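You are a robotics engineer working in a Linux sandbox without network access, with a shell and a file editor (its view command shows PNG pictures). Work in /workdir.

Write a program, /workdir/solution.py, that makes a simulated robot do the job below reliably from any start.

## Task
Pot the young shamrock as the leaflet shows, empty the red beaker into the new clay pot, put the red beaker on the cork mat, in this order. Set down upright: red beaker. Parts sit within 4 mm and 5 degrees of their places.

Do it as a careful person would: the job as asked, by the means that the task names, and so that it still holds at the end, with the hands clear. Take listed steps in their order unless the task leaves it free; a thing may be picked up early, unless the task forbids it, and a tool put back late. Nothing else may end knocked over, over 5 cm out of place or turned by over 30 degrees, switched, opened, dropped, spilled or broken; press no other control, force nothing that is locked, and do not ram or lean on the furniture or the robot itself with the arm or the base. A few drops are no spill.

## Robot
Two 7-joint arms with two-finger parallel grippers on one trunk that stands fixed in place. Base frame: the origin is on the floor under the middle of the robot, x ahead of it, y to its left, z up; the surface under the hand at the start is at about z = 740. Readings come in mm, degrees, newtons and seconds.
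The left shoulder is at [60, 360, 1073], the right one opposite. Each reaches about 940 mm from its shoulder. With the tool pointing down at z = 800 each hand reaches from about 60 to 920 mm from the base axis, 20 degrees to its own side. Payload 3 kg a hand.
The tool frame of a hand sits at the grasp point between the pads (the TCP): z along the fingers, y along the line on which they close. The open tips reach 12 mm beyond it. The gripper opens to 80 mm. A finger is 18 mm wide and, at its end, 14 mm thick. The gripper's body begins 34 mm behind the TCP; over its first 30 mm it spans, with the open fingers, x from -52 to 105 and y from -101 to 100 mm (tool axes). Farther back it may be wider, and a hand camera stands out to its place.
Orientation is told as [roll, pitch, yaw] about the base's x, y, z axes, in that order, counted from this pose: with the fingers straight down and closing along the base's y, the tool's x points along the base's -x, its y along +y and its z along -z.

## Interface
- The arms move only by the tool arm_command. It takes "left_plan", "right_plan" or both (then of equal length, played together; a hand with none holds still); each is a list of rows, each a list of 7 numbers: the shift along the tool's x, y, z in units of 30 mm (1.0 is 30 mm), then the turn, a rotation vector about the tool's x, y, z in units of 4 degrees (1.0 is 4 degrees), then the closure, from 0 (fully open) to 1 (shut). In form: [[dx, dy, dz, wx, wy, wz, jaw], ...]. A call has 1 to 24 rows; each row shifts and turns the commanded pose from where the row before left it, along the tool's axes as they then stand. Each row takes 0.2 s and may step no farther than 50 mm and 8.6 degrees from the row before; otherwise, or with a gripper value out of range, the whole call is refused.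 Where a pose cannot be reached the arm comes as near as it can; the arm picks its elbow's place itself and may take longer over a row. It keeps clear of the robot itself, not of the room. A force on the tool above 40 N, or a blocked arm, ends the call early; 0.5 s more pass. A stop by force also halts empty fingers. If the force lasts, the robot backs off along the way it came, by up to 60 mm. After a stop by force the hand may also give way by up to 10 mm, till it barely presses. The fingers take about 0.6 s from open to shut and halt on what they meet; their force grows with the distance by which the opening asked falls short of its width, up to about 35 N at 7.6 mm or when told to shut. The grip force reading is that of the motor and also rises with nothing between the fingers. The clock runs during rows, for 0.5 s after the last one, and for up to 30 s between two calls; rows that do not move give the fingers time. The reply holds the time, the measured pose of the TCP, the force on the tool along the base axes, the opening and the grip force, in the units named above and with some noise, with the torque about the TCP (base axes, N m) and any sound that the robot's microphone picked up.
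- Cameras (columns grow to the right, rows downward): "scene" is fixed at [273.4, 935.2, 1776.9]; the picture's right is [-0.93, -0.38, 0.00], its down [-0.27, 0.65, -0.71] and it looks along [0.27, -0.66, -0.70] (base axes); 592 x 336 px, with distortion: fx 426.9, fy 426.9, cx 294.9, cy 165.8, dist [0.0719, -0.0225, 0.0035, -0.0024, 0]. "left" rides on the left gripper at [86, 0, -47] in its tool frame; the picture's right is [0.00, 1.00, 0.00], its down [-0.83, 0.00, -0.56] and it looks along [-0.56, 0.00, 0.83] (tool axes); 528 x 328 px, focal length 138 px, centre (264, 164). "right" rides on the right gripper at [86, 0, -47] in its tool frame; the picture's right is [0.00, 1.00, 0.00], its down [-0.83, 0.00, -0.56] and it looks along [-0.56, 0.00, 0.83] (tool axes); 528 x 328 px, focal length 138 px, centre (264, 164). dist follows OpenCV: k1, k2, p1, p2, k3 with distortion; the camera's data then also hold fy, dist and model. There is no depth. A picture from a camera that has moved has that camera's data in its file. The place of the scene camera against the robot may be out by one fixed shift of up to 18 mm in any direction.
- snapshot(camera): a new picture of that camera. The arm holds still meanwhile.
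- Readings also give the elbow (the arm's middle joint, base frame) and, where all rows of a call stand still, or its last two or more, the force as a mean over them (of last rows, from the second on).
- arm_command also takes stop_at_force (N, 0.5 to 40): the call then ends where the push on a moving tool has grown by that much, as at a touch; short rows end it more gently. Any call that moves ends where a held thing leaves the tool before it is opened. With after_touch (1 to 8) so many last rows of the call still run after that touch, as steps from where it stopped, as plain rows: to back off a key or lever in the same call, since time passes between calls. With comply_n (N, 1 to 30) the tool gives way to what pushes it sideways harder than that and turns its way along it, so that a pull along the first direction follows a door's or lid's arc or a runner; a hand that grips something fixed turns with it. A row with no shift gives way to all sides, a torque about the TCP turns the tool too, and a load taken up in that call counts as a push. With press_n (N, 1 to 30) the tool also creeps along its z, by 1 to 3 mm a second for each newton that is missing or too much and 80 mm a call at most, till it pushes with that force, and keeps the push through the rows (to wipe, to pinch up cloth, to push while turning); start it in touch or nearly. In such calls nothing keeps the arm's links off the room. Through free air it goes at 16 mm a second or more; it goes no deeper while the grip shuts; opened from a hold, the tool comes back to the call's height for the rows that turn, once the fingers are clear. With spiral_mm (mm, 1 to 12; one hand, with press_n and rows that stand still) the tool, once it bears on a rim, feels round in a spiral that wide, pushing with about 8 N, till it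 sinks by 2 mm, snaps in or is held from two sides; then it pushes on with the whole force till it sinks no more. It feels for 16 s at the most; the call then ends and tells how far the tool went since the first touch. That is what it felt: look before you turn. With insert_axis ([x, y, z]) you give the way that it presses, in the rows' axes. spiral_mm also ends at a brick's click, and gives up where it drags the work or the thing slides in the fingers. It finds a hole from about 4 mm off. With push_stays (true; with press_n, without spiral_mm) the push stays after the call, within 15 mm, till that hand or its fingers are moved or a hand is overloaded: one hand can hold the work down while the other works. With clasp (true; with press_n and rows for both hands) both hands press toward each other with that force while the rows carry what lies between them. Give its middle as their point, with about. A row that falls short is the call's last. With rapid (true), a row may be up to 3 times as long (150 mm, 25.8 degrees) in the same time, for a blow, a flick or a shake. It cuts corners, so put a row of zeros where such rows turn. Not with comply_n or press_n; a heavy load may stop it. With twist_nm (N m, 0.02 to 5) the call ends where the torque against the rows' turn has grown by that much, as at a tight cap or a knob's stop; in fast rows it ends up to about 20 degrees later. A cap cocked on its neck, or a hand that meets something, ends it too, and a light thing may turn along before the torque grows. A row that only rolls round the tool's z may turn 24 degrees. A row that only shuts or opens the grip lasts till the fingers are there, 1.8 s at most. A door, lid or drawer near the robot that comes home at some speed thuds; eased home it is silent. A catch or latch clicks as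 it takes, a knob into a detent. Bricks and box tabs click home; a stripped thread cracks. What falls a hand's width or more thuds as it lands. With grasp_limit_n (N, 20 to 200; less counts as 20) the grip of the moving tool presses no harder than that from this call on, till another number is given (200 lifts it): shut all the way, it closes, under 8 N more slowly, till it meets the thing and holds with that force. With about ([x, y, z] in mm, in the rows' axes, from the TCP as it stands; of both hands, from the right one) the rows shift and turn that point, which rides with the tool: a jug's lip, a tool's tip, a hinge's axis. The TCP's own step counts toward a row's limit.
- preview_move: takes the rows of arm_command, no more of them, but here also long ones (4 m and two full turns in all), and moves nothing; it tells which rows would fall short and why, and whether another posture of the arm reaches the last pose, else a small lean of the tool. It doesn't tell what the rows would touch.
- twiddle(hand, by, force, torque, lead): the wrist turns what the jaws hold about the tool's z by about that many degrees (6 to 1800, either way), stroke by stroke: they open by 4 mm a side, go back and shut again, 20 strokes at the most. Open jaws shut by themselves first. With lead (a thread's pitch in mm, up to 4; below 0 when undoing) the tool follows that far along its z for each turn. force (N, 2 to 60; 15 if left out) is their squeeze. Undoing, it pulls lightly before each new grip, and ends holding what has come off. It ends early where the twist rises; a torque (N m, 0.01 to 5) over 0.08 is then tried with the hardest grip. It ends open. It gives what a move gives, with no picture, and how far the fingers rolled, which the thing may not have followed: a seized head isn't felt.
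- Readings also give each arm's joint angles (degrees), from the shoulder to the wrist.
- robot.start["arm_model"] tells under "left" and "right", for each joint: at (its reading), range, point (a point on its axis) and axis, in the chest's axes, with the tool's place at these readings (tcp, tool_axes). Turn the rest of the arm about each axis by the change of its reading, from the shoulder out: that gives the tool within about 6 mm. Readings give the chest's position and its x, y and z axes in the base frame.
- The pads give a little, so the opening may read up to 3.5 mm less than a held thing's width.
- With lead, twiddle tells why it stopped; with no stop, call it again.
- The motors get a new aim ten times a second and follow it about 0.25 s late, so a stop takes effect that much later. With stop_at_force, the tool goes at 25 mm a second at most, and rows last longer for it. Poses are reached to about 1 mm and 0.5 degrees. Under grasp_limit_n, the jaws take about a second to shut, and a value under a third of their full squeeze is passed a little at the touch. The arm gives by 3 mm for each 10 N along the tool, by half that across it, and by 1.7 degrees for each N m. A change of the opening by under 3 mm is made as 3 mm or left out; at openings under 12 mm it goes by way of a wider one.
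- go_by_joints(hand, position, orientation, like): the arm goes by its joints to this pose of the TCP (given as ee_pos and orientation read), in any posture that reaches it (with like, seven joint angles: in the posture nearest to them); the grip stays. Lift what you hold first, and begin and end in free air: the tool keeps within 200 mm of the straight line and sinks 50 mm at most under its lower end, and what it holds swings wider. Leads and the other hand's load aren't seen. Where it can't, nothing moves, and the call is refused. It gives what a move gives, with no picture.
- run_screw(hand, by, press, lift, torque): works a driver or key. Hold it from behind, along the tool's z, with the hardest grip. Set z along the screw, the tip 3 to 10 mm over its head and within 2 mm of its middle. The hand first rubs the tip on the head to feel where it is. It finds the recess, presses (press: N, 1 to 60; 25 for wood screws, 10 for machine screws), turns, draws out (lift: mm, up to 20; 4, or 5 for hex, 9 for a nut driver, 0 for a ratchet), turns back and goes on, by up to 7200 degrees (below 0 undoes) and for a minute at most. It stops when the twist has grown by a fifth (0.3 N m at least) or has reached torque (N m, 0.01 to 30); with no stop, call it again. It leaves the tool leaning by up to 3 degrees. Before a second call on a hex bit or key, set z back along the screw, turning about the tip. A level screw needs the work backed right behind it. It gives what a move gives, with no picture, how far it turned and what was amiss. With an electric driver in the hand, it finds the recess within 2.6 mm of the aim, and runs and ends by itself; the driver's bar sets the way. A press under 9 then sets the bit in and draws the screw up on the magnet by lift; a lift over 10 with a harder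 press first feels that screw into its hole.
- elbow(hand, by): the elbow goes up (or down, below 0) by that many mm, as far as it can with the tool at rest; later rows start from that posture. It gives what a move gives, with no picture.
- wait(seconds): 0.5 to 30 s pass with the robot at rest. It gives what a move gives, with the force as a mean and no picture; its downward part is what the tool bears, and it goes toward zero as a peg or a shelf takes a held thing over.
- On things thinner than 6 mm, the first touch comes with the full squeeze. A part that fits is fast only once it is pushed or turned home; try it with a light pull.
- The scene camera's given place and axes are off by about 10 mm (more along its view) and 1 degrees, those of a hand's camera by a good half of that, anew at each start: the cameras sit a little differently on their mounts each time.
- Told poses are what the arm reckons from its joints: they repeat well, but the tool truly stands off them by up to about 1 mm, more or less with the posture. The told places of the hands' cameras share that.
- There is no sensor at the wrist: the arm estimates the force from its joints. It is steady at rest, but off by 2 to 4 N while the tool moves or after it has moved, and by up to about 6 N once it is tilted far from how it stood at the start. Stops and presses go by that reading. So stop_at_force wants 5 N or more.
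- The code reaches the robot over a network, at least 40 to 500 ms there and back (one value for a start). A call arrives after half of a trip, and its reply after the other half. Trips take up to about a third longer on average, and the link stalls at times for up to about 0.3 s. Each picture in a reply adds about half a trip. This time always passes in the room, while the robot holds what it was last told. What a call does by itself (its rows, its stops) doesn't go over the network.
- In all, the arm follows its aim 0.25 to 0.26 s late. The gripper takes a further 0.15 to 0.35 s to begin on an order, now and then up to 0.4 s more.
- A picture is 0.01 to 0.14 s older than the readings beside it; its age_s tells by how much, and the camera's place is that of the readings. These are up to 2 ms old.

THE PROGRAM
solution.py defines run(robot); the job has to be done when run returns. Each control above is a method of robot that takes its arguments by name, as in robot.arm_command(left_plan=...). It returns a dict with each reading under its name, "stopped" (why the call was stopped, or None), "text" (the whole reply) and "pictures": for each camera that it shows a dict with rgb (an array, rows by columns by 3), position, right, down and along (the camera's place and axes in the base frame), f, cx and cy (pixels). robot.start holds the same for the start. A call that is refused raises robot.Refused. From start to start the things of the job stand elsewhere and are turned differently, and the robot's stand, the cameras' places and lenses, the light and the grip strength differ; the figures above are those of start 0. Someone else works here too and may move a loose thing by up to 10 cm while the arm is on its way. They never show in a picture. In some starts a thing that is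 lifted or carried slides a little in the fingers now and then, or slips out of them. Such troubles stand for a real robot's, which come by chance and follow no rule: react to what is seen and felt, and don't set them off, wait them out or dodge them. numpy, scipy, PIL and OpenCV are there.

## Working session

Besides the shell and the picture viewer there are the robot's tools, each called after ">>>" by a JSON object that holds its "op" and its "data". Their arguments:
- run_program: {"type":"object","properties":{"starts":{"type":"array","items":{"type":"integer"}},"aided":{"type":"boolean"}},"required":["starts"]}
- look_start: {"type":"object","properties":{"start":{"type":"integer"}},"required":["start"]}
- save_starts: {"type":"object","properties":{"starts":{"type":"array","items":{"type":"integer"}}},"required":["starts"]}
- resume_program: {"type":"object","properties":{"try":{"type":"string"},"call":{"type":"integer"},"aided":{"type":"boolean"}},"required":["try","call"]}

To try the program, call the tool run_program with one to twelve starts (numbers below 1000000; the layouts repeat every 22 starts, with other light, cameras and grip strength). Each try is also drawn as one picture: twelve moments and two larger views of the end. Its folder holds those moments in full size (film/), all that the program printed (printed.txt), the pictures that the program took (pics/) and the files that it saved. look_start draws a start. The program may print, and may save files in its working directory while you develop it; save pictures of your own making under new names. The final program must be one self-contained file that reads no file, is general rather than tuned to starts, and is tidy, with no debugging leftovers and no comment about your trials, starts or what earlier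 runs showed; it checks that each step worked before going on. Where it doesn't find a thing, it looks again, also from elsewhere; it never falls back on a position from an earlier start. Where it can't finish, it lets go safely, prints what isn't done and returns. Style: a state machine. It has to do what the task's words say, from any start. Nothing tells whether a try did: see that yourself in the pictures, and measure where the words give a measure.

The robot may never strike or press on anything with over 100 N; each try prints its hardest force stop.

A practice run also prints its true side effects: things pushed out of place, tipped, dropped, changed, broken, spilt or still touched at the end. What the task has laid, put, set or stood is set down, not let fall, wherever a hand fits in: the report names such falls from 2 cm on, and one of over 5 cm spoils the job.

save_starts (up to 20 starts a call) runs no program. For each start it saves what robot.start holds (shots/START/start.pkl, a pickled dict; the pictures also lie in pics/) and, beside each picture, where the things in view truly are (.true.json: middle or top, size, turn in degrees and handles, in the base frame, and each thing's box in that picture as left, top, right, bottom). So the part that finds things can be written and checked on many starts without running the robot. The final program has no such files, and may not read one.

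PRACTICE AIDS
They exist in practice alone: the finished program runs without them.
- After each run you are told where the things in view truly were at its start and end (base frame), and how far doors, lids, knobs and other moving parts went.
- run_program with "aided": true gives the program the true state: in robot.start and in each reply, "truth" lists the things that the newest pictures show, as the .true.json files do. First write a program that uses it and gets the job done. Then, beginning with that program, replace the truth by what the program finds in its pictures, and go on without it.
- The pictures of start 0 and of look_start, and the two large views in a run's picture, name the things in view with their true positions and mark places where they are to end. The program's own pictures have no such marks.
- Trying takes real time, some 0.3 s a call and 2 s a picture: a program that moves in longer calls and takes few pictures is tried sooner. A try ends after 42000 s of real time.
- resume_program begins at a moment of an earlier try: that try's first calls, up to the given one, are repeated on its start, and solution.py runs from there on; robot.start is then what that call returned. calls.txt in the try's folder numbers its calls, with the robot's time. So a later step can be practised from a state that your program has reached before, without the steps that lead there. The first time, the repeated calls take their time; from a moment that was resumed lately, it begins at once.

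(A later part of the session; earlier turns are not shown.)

```bash
cd /workdir && cat src/30_eyes.py
```

```text
# ------------------------------------------------------------------------------------------------------ vision

# Spans of hue, saturation and brightness, all from logarithms of the colour against that of the table top.
ANY = (-999.0, 999.0)
COLOURS = {
    "stand": ((20, 42), (0.17, 0.45), (-2.2, -0.35)),
    "wood": ((10, 55), (0.07, 0.6), ANY),
    "saucer": ((174, 200), (0.17, 9.0), ANY),
    "glaze": ((150, 215), (0.06, 9.0), ANY),
    "pot": ((21, 37), (0.38, 9.0), ANY),
    "lit clay": ((15, 42), (0.22, 9.0), (-0.45, 9.0)),
    "drainage disc": ((28, 80), (0.027, 0.13), (-1.3, 9.0)),
    "pale": (ANY, (-1.0, 0.25), (-1.3, 9.0)),
    "coir disc": ((39, 52), (0.42, 0.85), ANY),
    "shamrock": (ANY, (-1.0, 0.25), (-9.0, -0.7)),
    "black": (ANY, ANY, (-9.0, -2.2)),
    "leaves": ((108, 150), (0.2, 9.0), ANY),
    "label": ((71, 92), (0.45, 9.0), ANY),
    "block": ((38, 57), (0.18, 0.46), (-2.0, -0.38)),
    "beaker": ((0, 19), (0.36, 9.0), ANY),
    "mat": ((50, 63), (0.29, 0.5), (-0.8, 0.3)),
    "leaflet": (ANY, (-1.0, 0.3), (-0.3, 9.0)),
}

# What tells the inside of an outline from the outside, where that is not just the thing's colour against white.
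TONES = {"stand": {"wood": 1}, "saucer": {"glaze": 1}, "pot": {"pot": 1, "lit clay": 1, "leaflet": -0.5},
         "drainage disc": {"drainage disc": 0.5, "pale": 0.5},
         "shamrock": {"shamrock": 1, "black": 1, "leaves": 1, "leaflet": -0.5}}

# How each thing is searched for: the colour and height of slices through it, and the turns to try.
SEARCHES = {
    "saucer": ([("saucer", 25)], [0]),
    "pot": ([("pot", 10), ("pot", 45), ("pot", 84)], [0]),
    "beaker": ([("beaker", 10), ("beaker", 70), ("beaker", 135)], [0]),
    "stand": ([("stand", 20)], range(0, 180, 5)),
    "mat": ([("mat", 5)], range(0, 90, 5)),
    "shamrock": ([("shamrock", 8), ("leaves", 80), ("leaves", 100)], [0]),
    "label": ([("label", 22), ("label", 40)], range(-180, 0, 8)),
    "leaflet": ([("leaflet", 130), ("leaflet", 180), ("leaflet", 230)], range(-114, -65, 3)),
    "coir disc": ([("coir disc", 12)], [0]),
    "block": ([("block", 21)], range(0, 180, 8)),
}
TABLE_REGION = ((500.0, 1130.0), (-660.0, 660.0))
LEAFLET_REGION = ((840.0, 1200.0), (-660.0, 660.0))

# How far a fit may shift and turn a pose along and about its own axes.
RESTING = (20.0, 20.0, 0.0, 0.0, 0.0, 10.0)
NUDGED = (3.0, 3.0, 0.0, 0.0, 0.0, 1.0)
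TUMBLED = (20.0, 20.0, 20.0, 20.0, 20.0, 0.0)
MOUNTED = (4.0, 4.0, 8.0, 0.6, 0.6, 0.6)

# How many pixels from an outline its edges are looked for, round by round.
NEAR = (6, 4, 2, 1.5)
FAR = (14, 9, *NEAR)
WIDE = (32, 22, *FAR)

# The radius of the shamrock's leaves as seen from straight above, all the way round from its x axis.
FOLIAGE = (43.1, 43.4, 46.0, 49.2, 44.6, 36.5, 39.9, 44.7, 44.6, 46.8, 49.2, 47.0, 42.3, 37.9, 41.2, 41.6, 42.9, 44.0,
           46.4, 43.3, 39.9, 41.7, 42.3, 43.6, 46.8, 47.5, 44.5, 37.7, 38.1, 42.9, 42.4, 43.5, 45.0, 48.4, 40.5, 40.4)

# Heights above the shamrock's foot: of its lowest leaf, of its widest part, and of the camera that looks down on it.
LOWEST_LEAF, FOLIAGE_HEIGHT, FOLIAGE_EYE = 38.0, 80.0, 240.0

# The holes in the drainage disc, and the height at which the beaker's brim shows from just above it.
HOLES = np.vstack([ring(0, 0, 1), ring(16, 0, 6)])
BRIM = 140.4

# A measured pose, the share of what was looked at that bears it out, and how many points of it were in sight.
Fit = namedtuple("Fit", "pose support count")
SURE, GONE, FEW = 0.55, 0.3, 40

# How near to a camera an edge is still of use, and the weight of a fit's first guess against the edges.
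NEAREST, PRIOR = 30.0, 10.0


class Camera:
    """What has been learnt about a hand camera: its true seat on the mount, and the colour it gives the table."""

    def __init__(self):
        self.mount, self.white = np.eye(4), None


class View:
    """One picture of a hand camera."""

    def __init__(self, picture, camera, tool, opening, load=None):
        self.rgb, self.camera, self.tool, self.opening = picture["rgb"].astype(np.float32), camera, tool, opening
        self.load = load or World()
        self.told = frame(apply(tool, LENS[None])[0], np.column_stack([picture[k] for k in ("right", "down", "along")]))
        self.focal, self.centre = picture["f"], np.array([picture["cx"], picture["cy"]]) - 0.5
        self.maps = {}

    @property
    def eye(self):
        return place_of(self.told @ self.camera.mount)

    def project(self, points, mount=None):
        """The pixels of points; those behind the camera land far outside of the picture."""
        pose = self.told @ (self.camera.mount if mount is None else mount)
        local = (points - place_of(pose)) @ pose[:3, :3]
        return np.clip(local[..., :2] / np.maximum(local[..., 2:], 1e-3) * self.focal + self.centre, -2e4, 2e4)

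    def likeness(self, colour, softness=1.0):
        """How much each pixel looks like a colour, from 0 to 1."""
        if (colour, softness) not in self.maps:
            rgb = cv2.GaussianBlur(self.rgb, (0, 0), 0.6) / self.camera.white
            red, green, blue = np.moveaxis(np.log(rgb + 0.02), -1, 0)
            hue = (np.degrees(np.arctan2(green - blue, red - green)) + 90) % 360 - 90
            features = hue, np.hypot(green - blue, red - green), np.log(rgb.mean(axis=-1) + 0.02)
            result = np.ones_like(hue)
            for feature, (low, high), soft in zip(features, COLOURS[colour], (5.0, 0.008 + 0.12 * features[1], 0.2)):
                result *= np.clip(0.5 + np.minimum(feature - low, high - feature) / (soft * softness), 0.0, 1.0)
            self.maps[colour, softness] = result.astype(np.float32)
        return self.maps[colour, softness]

    def unhidden(self, margin, subject=None):
        """1 where the own gripper, grown by a margin, and its load, unless that is the subject, hide nothing."""
        mask = np.ones(self.rgb.shape[:2], np.float32)
        solids = [apply(self.tool, corners(np.array(box) + (-margin, margin)))
                  for box in fingers(self.opening) + [((-20, 20), (-100, 100), (-40, -34))]]
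        solids += [apply(pose, SHAPES[name].skin) for name, pose in self.load.without(subject).items()]
        for solid in solids:
            cv2.fillConvexPoly(mask, cv2.convexHull(np.rint(self.project(solid)).astype(np.int32)), 0.0)
        return mask

    @staticmethod
    def sample(image, pixels):
        return map_coordinates(image, [pixels[..., 1], pixels[..., 0]], order=1)

    def in_sight(self, points, world):
        """Whether no thing stands between each point and the camera."""
        lengths = np.minimum(np.arange(3.0, 300.0, 3.0), np.linalg.norm(self.eye - points, axis=1)[:, None])
        rays = points[:, None] + unit(self.eye - points)[:, None] * lengths[..., None]
        return world.distance(rays, 2.0, table=False).min(axis=1, initial=2.0) > 0.5

    def shown(self, points, world):
        """The pixels of those points that nothing hides."""
        pixels = self.project(points)
        return pixels[(self.sample(self.unhidden(2), pixels) > 0.99) & self.in_sight(points, world)]

    def outline(self, name, pose, world):
        """Points of a thing on its outline, as far as nothing hides them, with their pixels and outward normals."""
        unhidden = cv2.erode(self.unhidden(1.5, name), np.ones((3, 3)), borderValue=0)
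        parts, polygons = [(np.zeros((0, 3)), np.zeros((0, 2)))], []
        for hull in SHAPES[name].hulls:
            hull = hull[apply(inverse(self.told) @ pose, hull)[:, 2] > NEAREST / 3]
            if len(hull) < 4:
                continue
            pixels = self.project(apply(pose, hull)).astype(np.float32)
            loop = cv2.convexHull(pixels, returnPoints=False)[:, 0]
            loop = np.append(loop, loop[0])
            shares = np.linspace(0, 1, 32, endpoint=False)[:, None, None]
            points = (hull[loop[:-1]] * (1 - shares) + hull[loop[1:]] * shares).swapaxes(0, 1).reshape(-1, 3)
            steps = np.repeat(np.diff(pixels[loop], axis=0), len(shares), axis=0)
            track = self.project(apply(pose, points)).clip(0, unhidden.shape[::-1])
            walked = np.concatenate([[0.0], np.cumsum(np.linalg.norm(np.diff(track, axis=0), axis=1) + 1e-6)])
            marks = np.arange(0.5, walked[-1], max(1.5, walked[-1] / 250))
            points = np.column_stack([np.interp(marks, walked, axis) for axis in points.T])
            parts.append((points, unit(steps[np.searchsorted(walked, marks) - 1][:, ::-1] * (1, -1))))
            polygons.append(pixels[loop])
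        points, normals = (np.vstack(column) for column in zip(*parts))
        placed = apply(pose, points)
        pixels = self.project(placed)
        free = np.minimum(*(self.sample(unhidden, pixels + side * normals) for side in (3, -3))) > 0.99
        free &= apply(inverse(self.told), placed)[:, 2] > NEAREST
        free &= (points[:, 2] < LOWEST_LEAF) | (name != "shamrock")
        for polygon in polygons if len(polygons) > 1 else []:
            free &= np.array([cv2.pointPolygonTest(polygon, tuple(p), False) < 0 for p in pixels + normals], bool)
        free[free] = self.in_sight(placed[free], world.without(name))
        return points[free], pixels[free], normals[free]

    def edges(self, colour, pixels, normals, reach):
        """How far along each normal the colour ends, and where such an edge was found."""
        steps = np.arange(-reach - 3, reach + 3.01, 0.25)
        line = pixels[:, None] + steps[:, None] * normals[:, None]
        rgb = np.stack([self.sample(self.rgb[..., c], line) for c in range(3)], axis=-1)
        rgb = 3 * rgb - 2 * self.camera.white * np.mean(rgb / self.camera.white, axis=-1, keepdims=True)
        tones = TONES.get(colour, {colour: 1, "leaflet": -0.5})
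        inner = np.minimum(1.0, sum(share * self.likeness(tone, 6) for tone, share in tones.items()))
        like = np.cumsum(self.sample(inner, line), axis=1)
        contrast = np.linalg.norm(rgb[:, 15:-9] - rgb[:, 9:-15], axis=-1)
        ending = (like[:, 9:-15] - like[:, :-24] - like[:, 24:] + like[:, 15:-9]) / 9
        peak = np.zeros(contrast.shape, bool)
        peak[:, 1:-1] = (contrast[:, 1:-1] >= contrast[:, :-2]) & (contrast[:, 1:-1] >= contrast[:, 2:])
        score = peak * (contrast > 4) * (ending > 0.05) * ending * contrast
        score *= 1 - 0.4 * (steps[12:-12] / reach) ** 2
        best = score.argmax(axis=1).clip(1, score.shape[1] - 2)
        before, top, after = (np.take_along_axis(contrast, best[:, None] + k, axis=1)[:, 0] for k in (-1, 0, 1))
        fraction = np.clip(0.5 * (before - after) / np.minimum(before - 2 * top + after, -1e-6), -1, 1)
        return steps[best + 12] + 0.25 * fraction, score.max(axis=1, initial=0.0) > 0


def grid_of(region, cell):
    return np.stack(np.meshgrid(*(np.arange(low, high, cell) for low, high in region), indexing="ij"), axis=-1)


def raised(grid, z):
    return np.concatenate([grid, np.full(grid.shape[:-1] + (1,), float(z))], axis=-1)


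def learn_white(views):
    """The table top is the commonest pale colour at the table's height."""
    points = raised(grid_of(((540, 900), (-500, 500)), 8), TABLE).reshape(-1, 3)
    samples = []
    for view in views:
        pixels = view.project(points)
        pixels = pixels[view.sample(view.unhidden(12), pixels) > 0.99]
        samples.append(np.column_stack([view.sample(view.rgb[..., c], pixels) for c in range(3)]))
    samples = np.vstack(samples)
    white = np.median(samples, axis=0)
    for _ in range(3):
        white = np.median(samples[np.ptp(np.log((samples + 2) / white), axis=1) < 0.08], axis=0)
    return white


def search(name, views, world, region=TABLE_REGION, base=TABLE, margin=2.0):
    """The free place where slices through a thing best match its colours in the views, and how well they do."""
    slices, yaws = SEARCHES[name]
    shape, cell = SHAPES[name], 8.0 if name == "leaflet" else 3.0
    grid = grid_of(region, cell)
    half = int(shape.radius / cell) + 8
    local = grid_of([(-half * cell, (half + 0.5) * cell)] * 2, cell)
    scores = np.zeros((len(yaws),) + grid.shape[:2], np.float32)
    for colour, height in slices:
        points = raised(grid, base + height)
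        total, weight = np.zeros(grid.shape[:2], np.float32), np.zeros(grid.shape[:2], np.float32)
        for view in views:
            pixels = view.project(points).astype(np.float32)
            trust = cv2.remap(view.unhidden(margin), pixels, None, cv2.INTER_LINEAR)
            trust *= (300 / np.linalg.norm(points - view.eye, axis=-1)) ** 2
            total += trust * cv2.remap(view.likeness(colour), pixels, None, cv2.INTER_LINEAR)
            weight += trust
        plan = total / (weight + 0.05)
        for score, yaw in zip(scores, yaws):
            section = raised(local, height) @ turning(UP * yaw)
            solid = shape.distance(section) < cell * 0.6
            inside = cv2.fillConvexPoly(np.zeros(solid.shape, np.uint8), cv2.convexHull(
                cv2.findNonZero(solid.astype(np.uint8))), 1)
            gap = cv2.distanceTransform(1 - inside, cv2.DIST_L2, 3)
            around = (gap > 1.5) & (gap < 5)
            if name == "leaflet":
                # Only the ends of a board tell it from what lies before and behind it.
                around &= np.abs(section[..., 0]) > 215
                inside[np.abs(section[..., 0]) < 165] = 0
            kernel = inside / inside.sum() - 0.7 * around / around.sum()
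            score += cv2.filter2D(plan, -1, kernel.astype(np.float32), borderType=cv2.BORDER_CONSTANT) / len(slices)
    scores[:, world.without(name, "mat", "block").distance(raised(grid, base + 10), 30.0, table=False) < 8] = 0
    turn, row, column = np.unravel_index(scores.argmax(), scores.shape)
    return upright(*grid[row, column], base, yaws[turn]), float(scores.max())


def fit(views, world, freedom, reaches=NEAR, cameras=(), about=None):
    """Fit the outlines of some things, and the mounts of some cameras, to the edges in the views.

    The freedom of each thing is told along and about its own axes, or those of the frame given as about.
    """
    starts = {**{name: world[name] for name in freedom}, **{camera: camera.mount for camera in cameras}}
    spreads = {**freedom, **dict.fromkeys(cameras, MOUNTED)}
    unknowns = [(key, axis) for key in starts for axis in np.flatnonzero(spreads[key])]
    values = np.zeros(len(unknowns))

    def pose_at(key, values):
        change = np.zeros(6)
        for (owner, axis), value in zip(unknowns, values):
            if owner == key:
                change[axis] = value * spreads[key][axis]
        pivot = starts[key] if about is None else about
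        return pivot @ frame(change[:3], turning(change[3:])) @ inverse(pivot) @ starts[key]

    def misses(group, values):
        view, name, points, targets, normals = group
        mount = pose_at(view.camera, values) if view.camera in cameras else None
        return np.sum((view.project(apply(pose_at(name, values), points), mount) - targets) * normals, axis=1)

    for reach in reaches:
        groups, counts = [], dict.fromkeys(freedom, 0)
        for view, name in product(views, freedom):
            points, pixels, normals = view.outline(name, pose_at(name, values), world)
            # From very near, a millimetre is more than a pixel and counts as the unit of error.
            zoom = np.maximum(1.0, view.focal / np.linalg.norm(apply(pose_at(name, values), points) - view.eye, axis=1))
            offsets, found = view.edges(name, pixels, normals, reach * (np.median(zoom) if len(zoom) else 1.0))
            counts[name] += len(points)
            targets = pixels + offsets[:, None] * normals
            groups.append((view, name, points[found], targets[found], (normals / zoom[:, None])[found]))
        errors = np.concatenate([misses(group, values) for group in groups])
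        slopes = np.column_stack([np.concatenate([
            (misses(group, values + 0.01 * nudge) - misses(group, values)) / 0.01
            if key in (group[1], group[0].camera) else np.zeros(len(group[2])) for group in groups])
            for (key, _), nudge in zip(unknowns, np.eye(len(unknowns)))])
        step = np.zeros(len(unknowns))
        for scale in reach * np.array([1.0, 0.5, 0.3, 0.2, 0.2]):
            weighted = slopes.T / (1 + ((errors + slopes @ step) / scale) ** 2)
            step = -np.linalg.solve(weighted @ slopes + PRIOR * np.eye(len(step)), weighted @ errors + PRIOR * values)
        values += step
        for camera in cameras:
            camera.mount = pose_at(camera, values)
    close = dict.fromkeys(freedom, 0)
    for group in groups:
        close[group[1]] += int(np.sum(np.abs(misses(group, values)) < 0.9))
    return {name: Fit(pose_at(name, values), close[name] / max(counts[name], 1), counts[name]) for name in freedom}


def darkness(views, world, points):
    """How dark some points look in red, against the table, in the views that show them; 0 if none does."""
    levels = np.concatenate([view.sample(view.rgb[..., 0], view.shown(points, world)) / view.camera.white[0]
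                             for view in views])
    return 1 - np.median(levels) if len(levels) else 0.0


def fit_holes(views, region, ground):
    """The drainage disc's pose in a region of a plane, from its seven holes: its colour is too like the table's."""
    grid, patch = grid_of(region, 1.0), raised(grid_of([(-19, 20)] * 2, 1.0), 0)
    fits = []
    for view in views:
        pixels = view.project(apply(ground, raised(grid, SHAPES["drainage disc"].height))).astype(np.float32)
        plan = np.log(cv2.remap(view.rgb[..., 1], pixels, None, cv2.INTER_LINEAR) + 5)
        spread = np.sqrt(np.abs(cv2.blur(plan ** 2, (39, 39)) - cv2.blur(plan, (39, 39)) ** 2) + 1e-4)
        for yaw in range(0, 60, 6):
            holes = np.exp(-np.sum((patch[..., None, :] - apply(upright(yaw=yaw), HOLES)) ** 2, axis=-1) / 7).sum(-1)
            match = cv2.filter2D(plan, -1, (holes.mean() - holes) / (holes.std() * holes.size)) / spread
            place = np.average(grid.reshape(-1, 2), axis=0, weights=np.exp(40 * (match - match.max())).ravel())
            fits.append(Fit(ground @ upright(*place), float(match.max()), match.size))
    return max(fits, key=lambda each: each.support)


def fit_fallen(name, views, world, place):
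    """The pose of a round thing that stands level near a place on the table, leans on something or lies on its side."""
    def fitted(pose, freedom, reaches):
        result = fit(views, world.moved(name, pose), {name: freedom}, reaches)[name]
        possible = world.distance(apply(result.pose, SHAPES[name].skin)).min() > -5
        return result._replace(support=result.support * (possible and result.count >= FEW))

    starts = [world.settled(name, frame(place + UP * height)) for height in (0, 60)]
    for tilt, azimuth in product((20, 65), range(0, 360, 30)):
        skin = SHAPES[name].skin @ turning(-tilt * heading(azimuth))
        starts.append(frame(place - (*skin[:, :2].mean(axis=0), skin[:, 2].min()), turning(tilt * heading(azimuth))))
    tumbled = max((fitted(pose, TUMBLED, FAR[:2] + FAR) for pose in starts), key=lambda each: each.support)
    level = fitted(world.settled(name, shifted(tumbled.pose, UP * 5)), RESTING, NEAR)
    return level if level.support > tumbled.support - 0.1 else tumbled


def fit_foliage(view, pose):
    """The shamrock's pose from the outline of its leaves in a view from above."""
    known = np.fft.rfft(FOLIAGE)[:len(FOLIAGE) // 2] * 2 / len(FOLIAGE)
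    circles = np.array([ring(radius, FOLIAGE_HEIGHT, 180) for radius in np.arange(28.25, 58.0, 0.5)])
    # This measure of green is blind to both the grey of the table and the red of the pot.
    green = view.rgb / view.camera.white @ (-0.31, 1.0, -0.69) * cv2.dilate(view.likeness("leaves"), np.ones((5, 5)))
    place = place_of(pose)
    usual = max(np.median(view.sample(green, view.project(circles[:16] + place))), 0.03)
    cover = green / np.maximum(cv2.dilate(green, np.ones((5, 5))), 0.4 * usual)
    for _ in range(6):
        covered = np.clip((view.sample(cover, view.project(circles + place)) - 0.3) / 0.4, 0.0, 1.0)
        outline = 28 + 0.5 * np.maximum.accumulate(covered[::-1]).sum(axis=0)
        seen = np.fft.rfft(outline)[:len(known)] * 2 / len(outline)
        matches = np.fft.irfft(np.concatenate([[0, 0], (seen * known.conj())[2:]]), 360) * 180
        yaw = matches.argmax()
        offset = seen[1] - known[1] * np.exp(-1j * np.radians(yaw))
        place = place + (offset.real, -offset.imag, 0.0)
    likeness = matches.max() / (np.linalg.norm(seen[2:]) * np.linalg.norm(known[2:]) + 1e-6)
    return Fit(upright(*place, yaw), likeness ** 2 * (abs(seen[0] - known[0]) < 10), len(outline))


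def fit_brim(view):
    """The held beaker's pose from how far up its far wall the red reaches: the lens is too near to see more."""
    pose, heights = view.load["beaker"], np.arange(115.0, 165.0, 0.25)
    away = bearing(view.tool[:3, 2] @ pose[:3, :3])
    wall = np.array([28.5 * heading(away + aside) for aside in range(-50, 51, 5)])[:, None] + heights[:, None] * UP
    red = view.sample(view.likeness("beaker"), view.project(apply(pose, wall)))
    # Glare and soil only ever make the wall seem lower, and a tipped beaker only slides toward its mouth.
    height = np.percentile(heights[np.cumsum(red - 0.5, axis=1).argmax(axis=1)], 75)
    slide = np.clip(height - BRIM, -9.0 * (pose[2, 2] > 0.5), 9.0)
    return Fit(pose @ frame(UP * slide * (abs(slide) > 1.5)), np.mean(red[:, :20] > 0.5), len(wall))


def surroundings(pose, span):
    return [(centre - span, centre + span) for centre in place_of(pose)[:2]]


def fit_leaves(view, world):
    """How much green there is where the shamrock's leaves are thought to be."""
    pose = world["shamrock"]
    heart = view.shown(apply(pose, np.vstack([ring(30, 90, 30), ring(20, 105, 30)])), world.without("shamrock"))
    green = cv2.dilate(view.likeness("leaves"), np.ones((5, 5)))
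    return Fit(pose, view.sample(green, heart).sum() / max(len(heart), 1), len(heart))


def measure(name, view, world, freedom=NUDGED, about=None):
    """The pose of a thing near the place where it is thought to be."""
    if name == "drainage disc" and name not in view.load:
        holes = view.shown(apply(world[name], ring(18, SHAPES[name].height, FEW + 4)), world.without(name))
        return fit_holes([view], [(-30, 30)] * 2, world[name])._replace(count=len(holes))
    # The camera's own height is a little uncertain, so a thing may seem to float; its size tells how far it is.
    floating, best = np.maximum(freedom, (0, 0, 3, 0, 0, 0)), None
    for reaches in [NEAR] if freedom is NUDGED else [NEAR, FAR, WIDE]:
        if not best or best.support < 0.8:
            result = fit([view], world, {name: floating}, reaches, about=about)[name]
            best = result if not best or result.support > best.support + 0.03 else best
    return best._replace(pose=shifted(best.pose, UP * (world[name] - best.pose)[2, 3] * (not freedom[2])))
```

```bash
cd /workdir && cat src/00_head.py src/10_shapes.py
```

```text
"""Pot the young shamrock as the leaflet shows, pour the soil in, and put the beaker on the cork mat.

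The leaflet's order is: saucer into the stand, pot, drainage disc, coir disc, shamrock, and the label into its slot.

The job is a state machine (class Job). It rests on a model of the things on the table (World), on pictures of the
hand cameras that keep this model up to date (View), on functions that plan grips and paths in it, and on the two
arms (Arm). Lengths are in mm and angles in degrees, joint angles in radians. A pose is a 4 x 4 matrix in the base
frame; the pose of a thing is that of the middle of its foot.
"""
from collections import Counter, namedtuple
from itertools import product

import cv2
import numpy as np
from scipy.ndimage import map_coordinates, maximum_filter1d
from scipy.spatial.transform import Rotation

# ---------------------------------------------------------------------------------------------------- geometry

TABLE = 740.0
UP = np.array([0.0, 0.0, 1.0])
POINTING_DOWN = np.diag([-1.0, 1.0, -1.0])


def heading(azimuth):
    """The level unit vector at this azimuth."""
    return np.array([np.cos(np.radians(azimuth)), np.sin(np.radians(azimuth)), 0.0])


def bearing(vector):
    """The azimuth of a vector."""
    return np.degrees(np.arctan2(vector[1], vector[0]))


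def wrapped(angle):
    return (angle + 180.0) % 360.0 - 180.0


def frame(position=(0.0, 0.0, 0.0), axes=np.eye(3)):
    pose = np.eye(4)
    pose[:3, :3], pose[:3, 3] = axes, position
    return pose


def turning(vector):
    """The rotation matrix of a rotation vector."""
    return Rotation.from_rotvec(np.radians(vector)).as_matrix()


def upright(x=0.0, y=0.0, z=0.0, yaw=0.0):
    return frame((x, y, z), turning(UP * yaw))


def shifted(pose, offset):
    return frame(offset) @ pose


def backed(pose, distance):
    """A tool pose, drawn back along the fingers."""
    return pose @ frame((0.0, 0.0, -distance))


def inverse(pose):
    return np.linalg.inv(pose)


def place_of(pose):
    return pose[..., :3, 3]


def yaw_of(pose):
    return bearing(pose[:3, 0])


def apply(pose, points):
    """Points given in a frame, or in each of a stack of frames, as seen from outside."""
    return points @ np.swapaxes(pose[..., :3, :3], -1, -2) + pose[..., None, :3, 3]


def turn_between(first, second):
    """The rotation vector that leads from one pose to another, in the axes of the first."""
    return np.degrees(Rotation.from_matrix(first[:3, :3].T @ second[:3, :3]).as_rotvec())


def apart(first, second):
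    """The distance and the angle between two poses."""
    return np.linalg.norm(place_of(first) - place_of(second)), np.linalg.norm(turn_between(first, second))


def blend(first, second, share):
    return frame(place_of(first) + share * (place_of(second) - place_of(first)),
                 first[:3, :3] @ turning(share * turn_between(first, second)))


def leaning(azimuth, lean, camera_up=False):
    """Tool axes with the fingers leaning from straight down toward an azimuth; the jaws close level."""
    ahead, angle = heading(azimuth), np.radians(lean)
    along = np.sin(angle) * ahead - np.cos(angle) * UP
    camera = (np.cos(angle) * ahead + np.sin(angle) * UP) * (1 if camera_up else -1)
    return np.column_stack([camera, np.cross(along, camera), along])


def unit(vectors):
    return vectors / np.maximum(np.linalg.norm(vectors, axis=-1, keepdims=True), 1e-9)


# ------------------------------------------------------------------------------------------------------ things

def ring(radius, z, count=64):
    angles = np.linspace(0, 2 * np.pi, count, endpoint=False)
    return np.column_stack([radius * np.cos(angles), radius * np.sin(angles), np.full(count, float(z))])


def corners(box):
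    """The corners of a box that is given by its spans along x, y and z."""
    return np.array(list(product(*box)), float)


def lattice(box, spacing):
    """Points all over the faces of a box."""
    points = np.array(list(product(*(np.linspace(a, b, int(np.ceil(abs(b - a) / spacing)) + 1) for a, b in box))))
    return points[np.isclose(points[:, :, None], np.array(box)).any(axis=(1, 2))]


class Turned:
    """A round solid, given by its half section (radius, z); each hull lists the circles of a convex part of it."""
    SCALE, SIZE, FLOOR = 2, 400, 200

    def __init__(self, section, *hulls):
        section = np.array(section, float)
        solid = np.zeros((self.SIZE * self.SCALE,) * 2, np.uint8)
        cv2.fillPoly(solid, [np.rint((section + (0, self.FLOOR)) * self.SCALE).astype(np.int32)], 1)
        outside, inside = (cv2.distanceTransform(m, cv2.DIST_L2, cv2.DIST_MASK_PRECISE) for m in (1 - solid, solid))
        self.field = (outside - inside) / self.SCALE
        self.hulls = [np.vstack([ring(*circle) for circle in hull]) for hull in hulls or [section]]
        self.skin = np.vstack([ring(r, z, int(r / 2) + 1) for r, z in section])
        self.radius, self.height = section.max(axis=0)

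    def distance(self, points):
        cells = np.stack([points[..., 2] + self.FLOOR, np.hypot(points[..., 0], points[..., 1])]) * self.SCALE
        rows, columns = np.clip(np.rint(cells).astype(int), 0, len(self.field) - 1)
        return self.field[rows, columns]


class Boxes:
    """A solid made of boxes, which may all lean by one angle about x."""

    def __init__(self, *boxes, lean=0.0):
        self.boxes, self.axes = np.array(boxes, float), turning((lean, 0.0, 0.0))
        self.hulls = [lattice(box, 14) @ self.axes.T for box in boxes]
        self.skin = np.vstack(self.hulls)
        self.radius, self.height = np.hypot(*self.skin.T[:2]).max(), self.skin[:, 2].max()

    def distance(self, points):
        beyond = np.abs((points @ self.axes)[..., None, :] - self.boxes.mean(axis=2)) - np.ptp(self.boxes, axis=2) / 2
        return (np.linalg.norm(np.maximum(beyond, 0), axis=-1) + np.minimum(beyond.max(axis=-1), 0)).min(axis=-1)


class Stand(Boxes):
    """A box with a round recess."""

    def distance(self, points):
        recess = np.maximum(np.linalg.norm((points - RECESS)[..., :2], axis=-1) - 67.5, 6 - points[..., 2])
        return np.maximum(super().distance(points), -recess)


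SHAPES = {
    "stand": Stand(((-87.7, 87.7), (-103.7, 103.7), (0, 20.2))),
    "saucer": Turned([(0, 0), (64.2, 0), (71.55, 26.2), (65.8, 26.2), (54.7, 4.5), (0, 4.5)]),
    "pot": Turned([(0, 0), (47, 0), (56, 34), (66, 68.6), (69, 68.6), (70.7, 85.4), (64.5, 85.4), (42.2, 7), (0, 7)],
                  [(47, 0), (66, 68.6)], [(69, 68.6), (70.7, 85.4)]),
    "drainage disc": Turned([(0, 0), (27.7, 0), (27.7, 11), (0, 11)]),
    "coir disc": Turned([(0, 0), (27.7, 0), (27.7, 12), (0, 12)]),
    "shamrock": Turned([(0, 0), (22, 0), (27.5, 46), (48, 62), (48, 80), (42, 90), (29, 110), (16, 121), (0, 128)],
                       [(22.4, 0), (24.1, 5), (26.3, 18), (27.2, 32), (27.2, 40), (24.7, 46)]),
    "label": Boxes(((-27.7, 27.7), (-2, 2), (14, 43.4)), ((-7, 7), (-2, 2), (0, 14))),
    "block": Boxes(((-34, 34), (-25, 25), (0, 21))),
    "beaker": Turned([(0, 0), (25.8, 0), (26.7, 35), (27.6, 70), (28.5, 105), (29.4, 139.7), (27, 139.7), (23, 4),
                      (0, 4)]),
    "mat": Boxes(((-54.8, 54.8), (-54.8, 54.8), (0, 5))),
    "leaflet": Boxes(((-210, 210), (0, 4), (0, 297)), lean=-27.0),
}

# The places of the parts in the stand's frame, and how far the label's foot is above that of its block.
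SLOT = np.array([0.0, -87.5, 21.0])
RECESS = np.array([0.0, 16.0, 0.0])
SEATS = {name: frame(RECESS + UP * height) for name, height in
         {"saucer": 6.0, "pot": 11.5, "drainage disc": 19.0, "coir disc": 31.0, "shamrock": 44.0}.items()}
SEATS["label"] = frame(SLOT - UP * 14)
LABEL_RISE = 7.0

# The gripper in its tool frame: housing, connector, camera and the camera's stalk.
PALM = [((-20, 20), (-100, 100), (-60, -34)), ((-28, 28), (-102, 102), (-155, -60)),
        ((-52, -28), (-16, 16), (-80, -44)), ((72, 114), (-16, 16), (-82, -50)), ((28, 72), (-5, 5), (-98, -72))]
PALM_POINTS = np.vstack([lattice(box, 11 if box[2][1] > -55 else 22) for box in PALM])
LENS, GAZE = np.array([86.0, 0.0, -47.0]), np.array([-0.5633, 0.0, 0.8262])


def fingers(opening):
    """The boxes of both fingers in the tool frame."""
    sections = ((9, 14, (0, 12)), (10, 17, (-8, 0)), (10.5, 22, (-17, -8)), (10.5, 25, (-34, -17)))
    return [((-width, width), sorted((side * opening / 2, side * (opening / 2 + thickness))), span)
            for side in (1, -1) for width, thickness, span in sections]


def gripper_points(opening):
    return np.vstack([PALM_POINTS] + [lattice(box, 9) for box in fingers(opening)])


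class World(dict):
    """The poses of the things, by name."""

    def without(self, *names):
        return World({name: pose for name, pose in self.items() if name not in names})

    def moved(self, name, pose):
        return World({**self, name: pose})

    def distance(self, points, limit=60.0, table=True):
        """How far the points are from the nearest thing or the table, up to a limit."""
        flat = points.reshape(-1, 3)
        nearest = np.minimum(flat[:, 2] - TABLE, limit) if table else np.full(len(flat), limit)
        for name, pose in self.items():
            shape = SHAPES[name]
            offset, span = flat - place_of(pose), shape.radius + limit + shape.height * np.hypot(*pose[:2, 2])
            near = (offset[:, 0] ** 2 + offset[:, 1] ** 2 < span ** 2) & (offset[:, 2] < shape.height + span)
            nearest[near] = np.minimum(nearest[near], shape.distance(offset[near] @ pose[:3, :3]))
        return nearest.reshape(points.shape[:-1])

    def clearance(self, poses, points, limit=25.0, table=True):
        """For each pose, the gap that is left round the points that ride with it."""
        return np.concatenate([self.distance(apply(poses[k:k + 200], points), limit, table).min(axis=1)
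                               for k in range(0, len(poses), 200)])

    def settled(self, name, pose):
        """Where a thing comes to stand if it sinks straight down from a pose."""
        heights = np.append(np.arange(pose[2, 3] + 3, TABLE, -0.5), TABLE)
        sunk = np.array([upright(*place_of(pose)[:2], z, yaw_of(pose)) for z in heights])
        foot = SHAPES[name].skin[SHAPES[name].skin[:, 2] < 1] / 2
        blocked = self.without(name).clearance(sunk, foot, table=False) < 0
        return sunk[np.append(blocked[1:], True).argmax()]
```

```bash
cd /workdir && cat show.py | head -60; cat /tmp/x_f.py; cat /tmp/xf.sh; cat /tmp/lf.sh; cat debug_tail.py | head -120
```

```text
# show.py run  v1:name[,name] v2:... -> tmp/a.png
import sys,glob,pickle; sys.path.insert(0,'/workdir')
for m in sorted(glob.glob('/workdir/src/*.py')): exec(open(m).read())
from tools import up,save,sheet
tilt_of=lambda p:np.degrees(np.arccos(np.clip(p[2,2],-1,1)))
def vload(run,i):
    d=pickle.load(open(sorted(glob.glob('/workdir/runs/%s*/v%03d.pkl'%(run,int(i))),key=len)[0],'rb')); c=Camera(); c.mount=d['mount']; c.white=d['white']
    T=d['told']; v=View(dict(rgb=d['rgb'],position=T[:3,3],right=T[:3,0],down=T[:3,1],along=T[:3,2],f=d['f'],cx=d['c'][0]+.5,cy=d['c'][1]+.5),c,d['tool'],d['opening'],World(d['load']))
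    v.world=World(d['world']); v.world.update(v.load); v.truth=d['truth']; v.side=d['side']; return v
def overlay(v,W,names,k=2,crop=None):
    im=up(np.clip((v.rgb/255)**.75*255,0,255).astype(np.uint8),k).copy(); allu=[]
    for n in names:
        X,u,N=v.outline(n,W[n],W if n not in v.load else v.load); s,ok=v.edges(n,u,N,1.5); allu.append(v.project(apply(W[n],SHAPES[n].skin)))
        for p,o,t in zip(u,ok,s): cv2.circle(im,tuple(np.rint((p+.5)*k-.5).astype(int).tolist()),0 if k<3 else 1,(0,255,0) if o and abs(t)<.9 else (255,0,255),-1)
    if crop and allu:
        c=np.clip(np.median(allu[0],axis=0),crop,(528-crop,328-crop)).astype(int); im=im[(c[1]-crop)*k:(c[1]+crop)*k,(c[0]-crop)*k:(c[0]+crop)*k]
    return np.ascontiguousarray(im[::-1,::-1])
ALIAS={k[:4]:k for k in SHAPES}
if __name__=='__main__':
    ims=[]; k=1; crop=None; cols=3
    for a in sys.argv[1:]:
        if a.startswith('k='): k=int(a[2:])
        elif a.startswith('crop='): crop=int(a[5:])
        elif a.startswith('cols='): cols=int(a[5:])
        elif '_' in a: run=a
        else:
            i,_,n=a.partition(':'); v=vload(run,i); ims.append(overlay(v,v.world,[ALIAS[x] for x in n.split(',') if x],k,crop))
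    save('/workdir/tmp/a.png',sheet(ims,min(cols,len(ims))))
import random as _rd
TUFT=dict(fir=17,sec=91,thi=165,fou=235,fif=306); K='shamrock'
def true_pose(L):
    U=[t for t in L if 'tuft' in t['name']]; c=[t for t in L if t['name']=='young shamrock']
    if len(U)<2: return None
    A=[heading(TUFT[t['name'][:3]]+90) for t in U]; R=Rotation.align_vectors([t['axis'] for t in U],A)[0].as_matrix()
    foot=np.array(c[0]['centre'])-R@UP*23 if c else np.mean([t['pivot']-R@(8.5*heading(TUFT[t['name'][:3]])+UP*48) for t in U],axis=0)
    return frame(foot,R)
def levelled(P):
    z=P[:3,2]; x=unit(np.cross(z,UP)); return frame(place_of(P),np.column_stack([x,np.cross(z,x),z]))
def HOOK(job,S):
    rng=_rd.Random(SEED); st=dict(at=None,left=N,on=False)
    if STUB:
        def inspect(name,views,region,real=job.inspect):
            if name!=K: return real(name,views,region)
            P=true_pose(S.raw); place=apply(P,UP[None]*85)[0] if P is not None else np.array(S.T[K]['centre'],float); place=(place+[rng.gauss(0,12) for _ in range(3)])*(1,1,0)+UP*TABLE; v0=S.views; Q=None
            for eye in CLOSE_UPS:
                job.look_from(place+eye+UP*SHAPES[K].height,place); P=true_pose(S.raw); Q=Q if P is None else P
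            S.log('STUB v%d-%d'%(v0+1,S.views),None if Q is None else (np.round(place_of(Q)),'tilt %.0f az %.0f'%(tilt_of(Q),bearing(Q[:3,2]))),'pot dist %.0f'%np.linalg.norm((S.T[K]['centre']-place_of(job.world['pot']))[:2]))
            if Q is None or Q[2,2]>.96: return False
            job.note(K,levelled(Q)); return True
        job.inspect=inspect
    for arm in job.arms:
        def mk(arm):
            cmd=arm.command
            def command(rows,**o):
                if job.name!=K or job.held is None or arm.closure!=1 or not st['left'] or job.asides is not None or not job.delivery or len(rows)<6 or not st['on']: return cmd(rows,**o)
                if st['at'] is None:
                    P=place_of(np.concatenate([[arm.pose@job.held],job.delivery.path])); L=np.linalg.norm(np.diff(P,axis=0),axis=1).sum(); st['f']=rng.uniform(*SPAN); st['at']=st['f']*L
                for i,r in enumerate(rows):
                    st['at']-=30*np.linalg.norm(r[:3])
                    if st['at']<0:
                        w=1-(arm.opening+14)/80; rows=[list(x) for x in rows[:i+2]]
                        for x in rows[max(0,i-2):]: x[6]=w
                        cmd(rows); cmd([[0.]*6+[w]]*3); arm.slipped=True; arm.readings['stopped']='slip'; st['left']-=1; job.tries.clear(); job.alarms.clear(); st['at']=None
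                        S.wait(seconds=2.); t=S.T[K]; S.log('SLIP f%.2f'%st['f'],'from z%.0f'%(arm.pose@job.held)[2,3],'went %.0f'%np.linalg.norm((t['centre']-place_of(arm.pose@job.held))[:2]),t['centre'],S.miss(K)); return
                return cmd(rows,**o)
            arm.command=command
        mk(arm)
    ca=job.carry
    def carry():
        job.delivery=None; st['on']=True; return ca()
    carry.__name__='carry'; job.carry=carry
    ch=job.choose
    def choose():
        st['on']=False; st['at']=None
        if _time.time()-T0_>LIMIT or job.todo[0]=='label' and not st['left']: job.todo=[]; return None
        if job.todo[0]=='label':
            job.todo.insert(0,K); g=free_placings(job.arms,K,job.world.moved(K,HOME),job.ground); job.transfer=plan_transfer(job.arms,K,g,job.world)
            job.arm,job.name,job.asides,job.handling=job.transfer.arm,K,g,HANDLING[K]; return job.approach
        return ch()
    choose.__name__='choose'; job.choose=choose; HOME=job.world.get(K)
AFTER=False; T0_=_time.time()
#!/bin/bash
# xf.sh RUN 'settings'
cd /workdir; L=$(grep -n -m1 "== shamrock" runs/$1/log.txt); n=${L%%:*}; V=$(head -$n runs/$1/log.txt | grep -o " v[0-9]* " | tail -1 | tr -dc 0-9); echo "$L"
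(python3 mkresume.py $1 $V shamrock; echo "STUB=0;SEED=1;N=20;LIMIT=650;SPAN=(.3,1);$2"; cat /tmp/x_f.py) > /tmp/tail.py; ./build.sh debug /tmp/tail.py
#!/bin/bash
grep -v "confirm\|weigh_up\|^ *$\|watch\|survey\|REL\|carry -> rec\|thud" $(ls -d /workdir/runs/*/ | tail -${1:-1} | head -1)log.txt | grep -v "seek.*True\|SEEN\|examine.*True\|find v" | sed -E 's/^ *[0-9.]+ //; s/TRUEMISS //; s/shamrock/S/g; s/ intool.*//; s/\(.s cpu\)//; s/arm_command //; s/array//; s/ tcp .*//; s/stopped in row.*\): //' | cut -c1-120


import pickle as _pk, traceback as _tb, time as _time
def tilt_of(pose): return np.degrees(np.arccos(np.clip(pose[2, 2], -1.0, 1.0)))
_NAMES={'wooden pot stand':'stand','yellow name label':'label','glazed saucer':'saucer','new clay pot':'pot','drainage disc':'drainage disc','coir disc':'coir disc','young shamrock':'shamrock','red beaker':'beaker','cork mat':'mat','little label block':'block','leaflet':'leaflet'}
class _Spy:
    def __init__(s,r):
        s.r=r; s.start=r.start; s.Refused=r.Refused; s.T={}; s.U={}; s.t=0; s.job=None; s.f=open('log.txt','w'); s.n=0; s.views=0; s.take(r.start,'start',{})
    def log(s,*a): print('%5.1f #%d'%(s.t,s.n),*a,file=s.f,flush=True)
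    def take(s,rep,what,kw):
        s.t=rep.get('time_s',s.t); j=s.job
        if rep.get('stopped'): s.log('   STOP',what,str(rep['stopped'])[:90])
        txt=rep.get('text','')
        for line in txt.split('\n'):
            if any(w in line.lower() for w in ('sound','heard','short','spiral','felt')): s.log('   TEXT',line[:5],line[line.find('can:')+4:][:110] if 'can:' in line else line[:160],np.round(rep.get(j.arm.side+'_joint angles',0)) if j and j.arm else '')
        s.raw=rep.get('truth') or getattr(s,'raw',[])
        for t in rep.get('truth') or []:
            k=_NAMES.get(t['name'])
            if 'tuft' in t['name']: s.U[t['name'][:3]]=t
            if not k or 'centre' not in t: continue
            o=s.T.get(k); s.T[k]=t
            if o and j and not (j.name==k and j.arm and j.arm.closure==1):
                d=np.subtract(t['centre'],o['centre'])
                if np.linalg.norm(d[:2])>2.5: s.log('   MOVED',k,o['centre'],d,'yaw',t['yaw']-o['yaw'],'tilt',t['tilt'],what,'tcp',np.round(place_of(j.arm.pose)-o['centre']) if j.arm else '', '->',np.round(np.subtract(rep.get(j.arm.side+'_ee_pos',(0,0,0)),o['centre'])) if j.arm else '')
    def __getattr__(s,n):
        f=getattr(s.r,n)
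        def g(**k):
            s.n+=1
            try: rep=f(**k)
            except s.Refused as e: s.log('   REFUSED',n,str(e)[:150]); raise
            s.take(rep,n,k); return rep
        return g
    def err(s,k,P):
        t=s.T.get(k)
        if not t or P is None: return '?'
        h={'shamrock':23,'leaflet':0}.get(k,SHAPES[k].height/2); d=apply(P,UP[None]*h)[0]-t['centre']
        per={'stand':360,'mat':90,'label':360,'shamrock':360}.get(k)
        return 'e(%.1f,%.1f,%.1f'%tuple(d)+(' y%.0f'%((yaw_of(P)-t['yaw']+per/2)%per-per/2) if per else '')+(' t%.0f/%d'%(tilt_of(P),t['tilt']) if t['tilt'] or tilt_of(P)>.5 else '')+')'
    def miss(s,k):
        if k not in s.T or 'stand' not in s.T: return ''
        b=s.T['mat' if k=='beaker' else 'stand']; t=s.T[k]; P=upright(*b['centre'][:2],740,b['yaw'])@SEATS.get(k,np.eye(4))
        return 'TRUEMISS (%.1f,%.1f) z%d tilt%d'%(*((t['centre']-place_of(P))@P[:3,:3])[:2],t['foot_top_z'][0],t['tilt'])
def run(robot):
    S=_Spy(robot); job=S.job=Job(S); G=globals(); last={}
    def wrapf(n):
        f=G[n]
        def g(*a,**k):
            r=f(*a,**k); last[n]=r; return r
        G[n]=g
    for n in ('fit','fit_foliage','search','measure','fit_holes','fit_brim','fit_fallen'): wrapf(n)
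    def F(k,w='measure'):
        r=last.get('fit',{}).get(k) if w=='fit' else last.get(w); return 's%.2f/%d %s'%(r.support,r.count,S.err(k,r.pose)) if r else ''
    def wrap(n,after):
        f=getattr(job,n)
        def g(*a,**k):
            t0=_time.process_time(); r=f(*a,**k); m=after(r,*a)
            if m is not None: S.log(n,m,'(%.0fs cpu)'%(_time.process_time()-t0) if n=='choose' else '')
            return r
        g.__name__=n; setattr(job,n,g)
    def looked(v,arm):
        S.views+=1
        if SAVE: _pk.dump(dict(rgb=v.rgb.astype(np.uint8),told=v.told,f=v.focal,c=v.centre,tool=v.tool,opening=v.opening,joints=arm.joints,load=dict(v.load),mount=v.camera.mount,white=v.camera.white,side=arm.side,world=dict(job.world),truth=dict(S.T),raw=S.raw),open('v%03d.pkl'%S.views,'wb'))
    wrap('look',looked)
    nm=lambda r:getattr(r,'__name__',r)
    wrap('survey',lambda r:' '.join(k[:4]+S.err(k,p) for k,p in job.world.items() if k!='leaflet')+' mounts %s'%[np.round(place_of(c.mount),1).tolist() for c in job.cameras.values()])
    wrap('choose',lambda r:'== %s: PRESS'%job.todo[0] if nm(r)=='press' else '== NO TRANSFER' if not job.transfer else r and '== %s: %s %s grip%d cost%.0f %s'%(job.todo[0],job.name,job.arm.side,[np.allclose(g.tool,job.transfer.grip) for g in handling_of(job.name,job.world).grips].index(True)+100*toppled(job.name,job.world),job.transfer.cost,'' if job.asides is None else 'ASIDE %s'%np.round(place_of(job.asides[0,0]))))
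    wrap('dump',lambda r:'DUMPED -> %s %s'%(nm(r),[(S.T[k]['centre'],S.T[k]['tilt']) for k in DISCS]+[np.round(place_of(job.delivery.goal[0]))]))
    wrap('inspect',lambda r,k,*a:'v%d INSPECT %s %s %s'%(S.views,k,bool(r),F(k,'fit_fallen')))
    for n in ('approach','carry','divert','pour','recover'): wrap(n,lambda r:'-> '+nm(r) if nm(r) in('recover','divert','choose') else None)
    def slid():
        t=S.T.get(job.name); n=inverse(job.transfer.grip); h={'shamrock':23}.get(job.name,SHAPES[job.name].height/2)
        return np.round(apply(inverse(job.arm.pose),np.array([t['centre']]))[0]-apply(n,UP[None]*h)[0],1) if t else ''
    wrap('grasp',lambda r:'open %.1f -> %s intool %s'%(job.arm.opening,nm(r),slid()))
    wrap('set_down',lambda r:'-> %s goal z%.0f %s'%(nm(r),job.delivery.goal[0,2,3],S.miss(job.name)))
    jd=job.judge
    def judge():
        k=job.todo[0]
        if k!='soil' and job.miss()<20:
            B=job.world['stand']; S.log('SEEN',k,'%.1f'%job.miss(),'seen (%.1f,%.1f)'%tuple((place_of(job.world[k]-B@SEATS[k])@B[:3,:3])[:2]) if k in SEATS else '',S.miss(k),'yaw %.0f'%yaw_of(B))
        return jd()
    job.judge=judge
    wrap('confirm',lambda r,k,v:'v%d %s %s %s'%(S.views,k,r,F(k))) 
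    wrap('weigh_up',lambda r,v:'v%d %s o%.1f prior%s %s'%(S.views,r,v.opening,S.err(job.name,v.load[job.name]),F(job.name,'fit_brim' if job.name=='beaker' else 'measure')))
    wrap('examine',lambda r,k,*a:'v%d %s %s '%(S.views,k,bool(r))+('%.2f %s'%(last['fit_foliage'].support,S.err(k,last['fit_foliage'].pose)) if k=='shamrock' and 'fit_foliage' in last else F(k)))
    wrap('find',lambda r,k,*a:None if r and job.ground is None else 'v%d %s %s %.2f %s'%(S.views,k,r,last.get('search',(0,0))[1],F(k,'fit_holes' if k[0]=='d' else 'fit')))
    wrap('seek',lambda r,k:'v%d %s %s %s'%(S.views,k,bool(r),S.err(k,job.world.get(k))))
    wrap('watch',lambda r,v:'v%d doubted %s'%(S.views,job.doubted) if job.doubted else None)
    ffs=job.feel_for_slot
    def feel(tool):
        n=S.n; r=ffs(tool); S.log('DABS',(S.n-n+1)//3,None if r is None else np.round(place_of(r-tool)@job.delivery.goal[0,:3,:3],1)[:2],'tilt',S.T['label']['tilt']); return r
    job.feel_for_slot=feel
    wrap('travel',lambda r,*a:None if r else 'FAILED')
    pour=job.pour
    def poured():
        G_=pourings(job.world); k_=np.abs(G_-job.delivery.goal)[:,:,:2].sum(axis=(1,2,3)).argmin(); R=apply(job.delivery.goal[-1],ring(29,140)); az=bearing(R[R[:,2].argmin()]-place_of(job.world['pot'])); S.log('POUR',POURS[k_],'az %.0f plant-rel %.0f'%(az,(az-S.T['shamrock']['yaw'])%360),S.err('pot',job.world['pot']),S.err('beaker',job.arm.pose@job.held),S.miss('shamrock')); r=pour(); S.log('POURED',S.miss('shamrock'),S.miss('coir disc'),S.miss('pot')); return r
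    job.pour=poured
    nud=job.nudge
    def nudged():
        k=job.todo[0]; a=S.miss(k); g=job.delivery.goal; w=job.miss(); r=nud(); S.log('NUDGE',k,a,'>',S.miss(k),'way %.1f az %.0f'%(w+1,bearing(place_of(g[1]-g[0]))-S.T['stand']['yaw']),nm(r),S.miss('pot')); return r
    job.nudge=nudged
    rel=job.release
    def release():
        k=job.name
        if not job.holding() or not job.delivery: return rel()
        cen=lambda:np.array(S.T[k]['centre'],float)
        g=place_of(job.delivery.goal[0])+UP*{'shamrock':23}.get(k,SHAPES[k].height/2); a=cen(); t=S.T[k]['tilt']; o=job.arm.opening; P=job.arm.pose; rel(); b=cen()
        y=unit((job.delivery.goal[0] if k in DISCS else P)[:3,1]*(1,1,0))*(-1 if k in DISCS else 1); ax=np.column_stack([np.cross(UP,y),y,UP])
        S.log('REL',k[:4],'g%d'%[np.allclose(x.tool,job.transfer.grip) for x in HANDLING[k].grips+RIGHTING.grips].index(True),'o%.1f t%d'%(o,t),*np.round((a-g)@ax,1),'>',*np.round((b-g)@ax,1))
    job.release=release
    HOOK(job,S)
    try: job.run()
    except Exception: S.log(_tb.format_exc()); print(_tb.format_exc()[-300:])
    if not job.todo and AFTER:
        pot=place_of(job.world['pot'])
        for d in ((0,0,290),(-110,-90,250),(-110,90,250)): job.look_from(pot+d,pot+UP*40)
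        job.park(job.arm)
    S.log('END todo',job.todo,job.flaws,' '.join(k[:4]+' '+S.miss(k)[9:] for k in list(SEATS)+['beaker']))
SAVE=AFTER=True
def HOOK(job,S): pass
```

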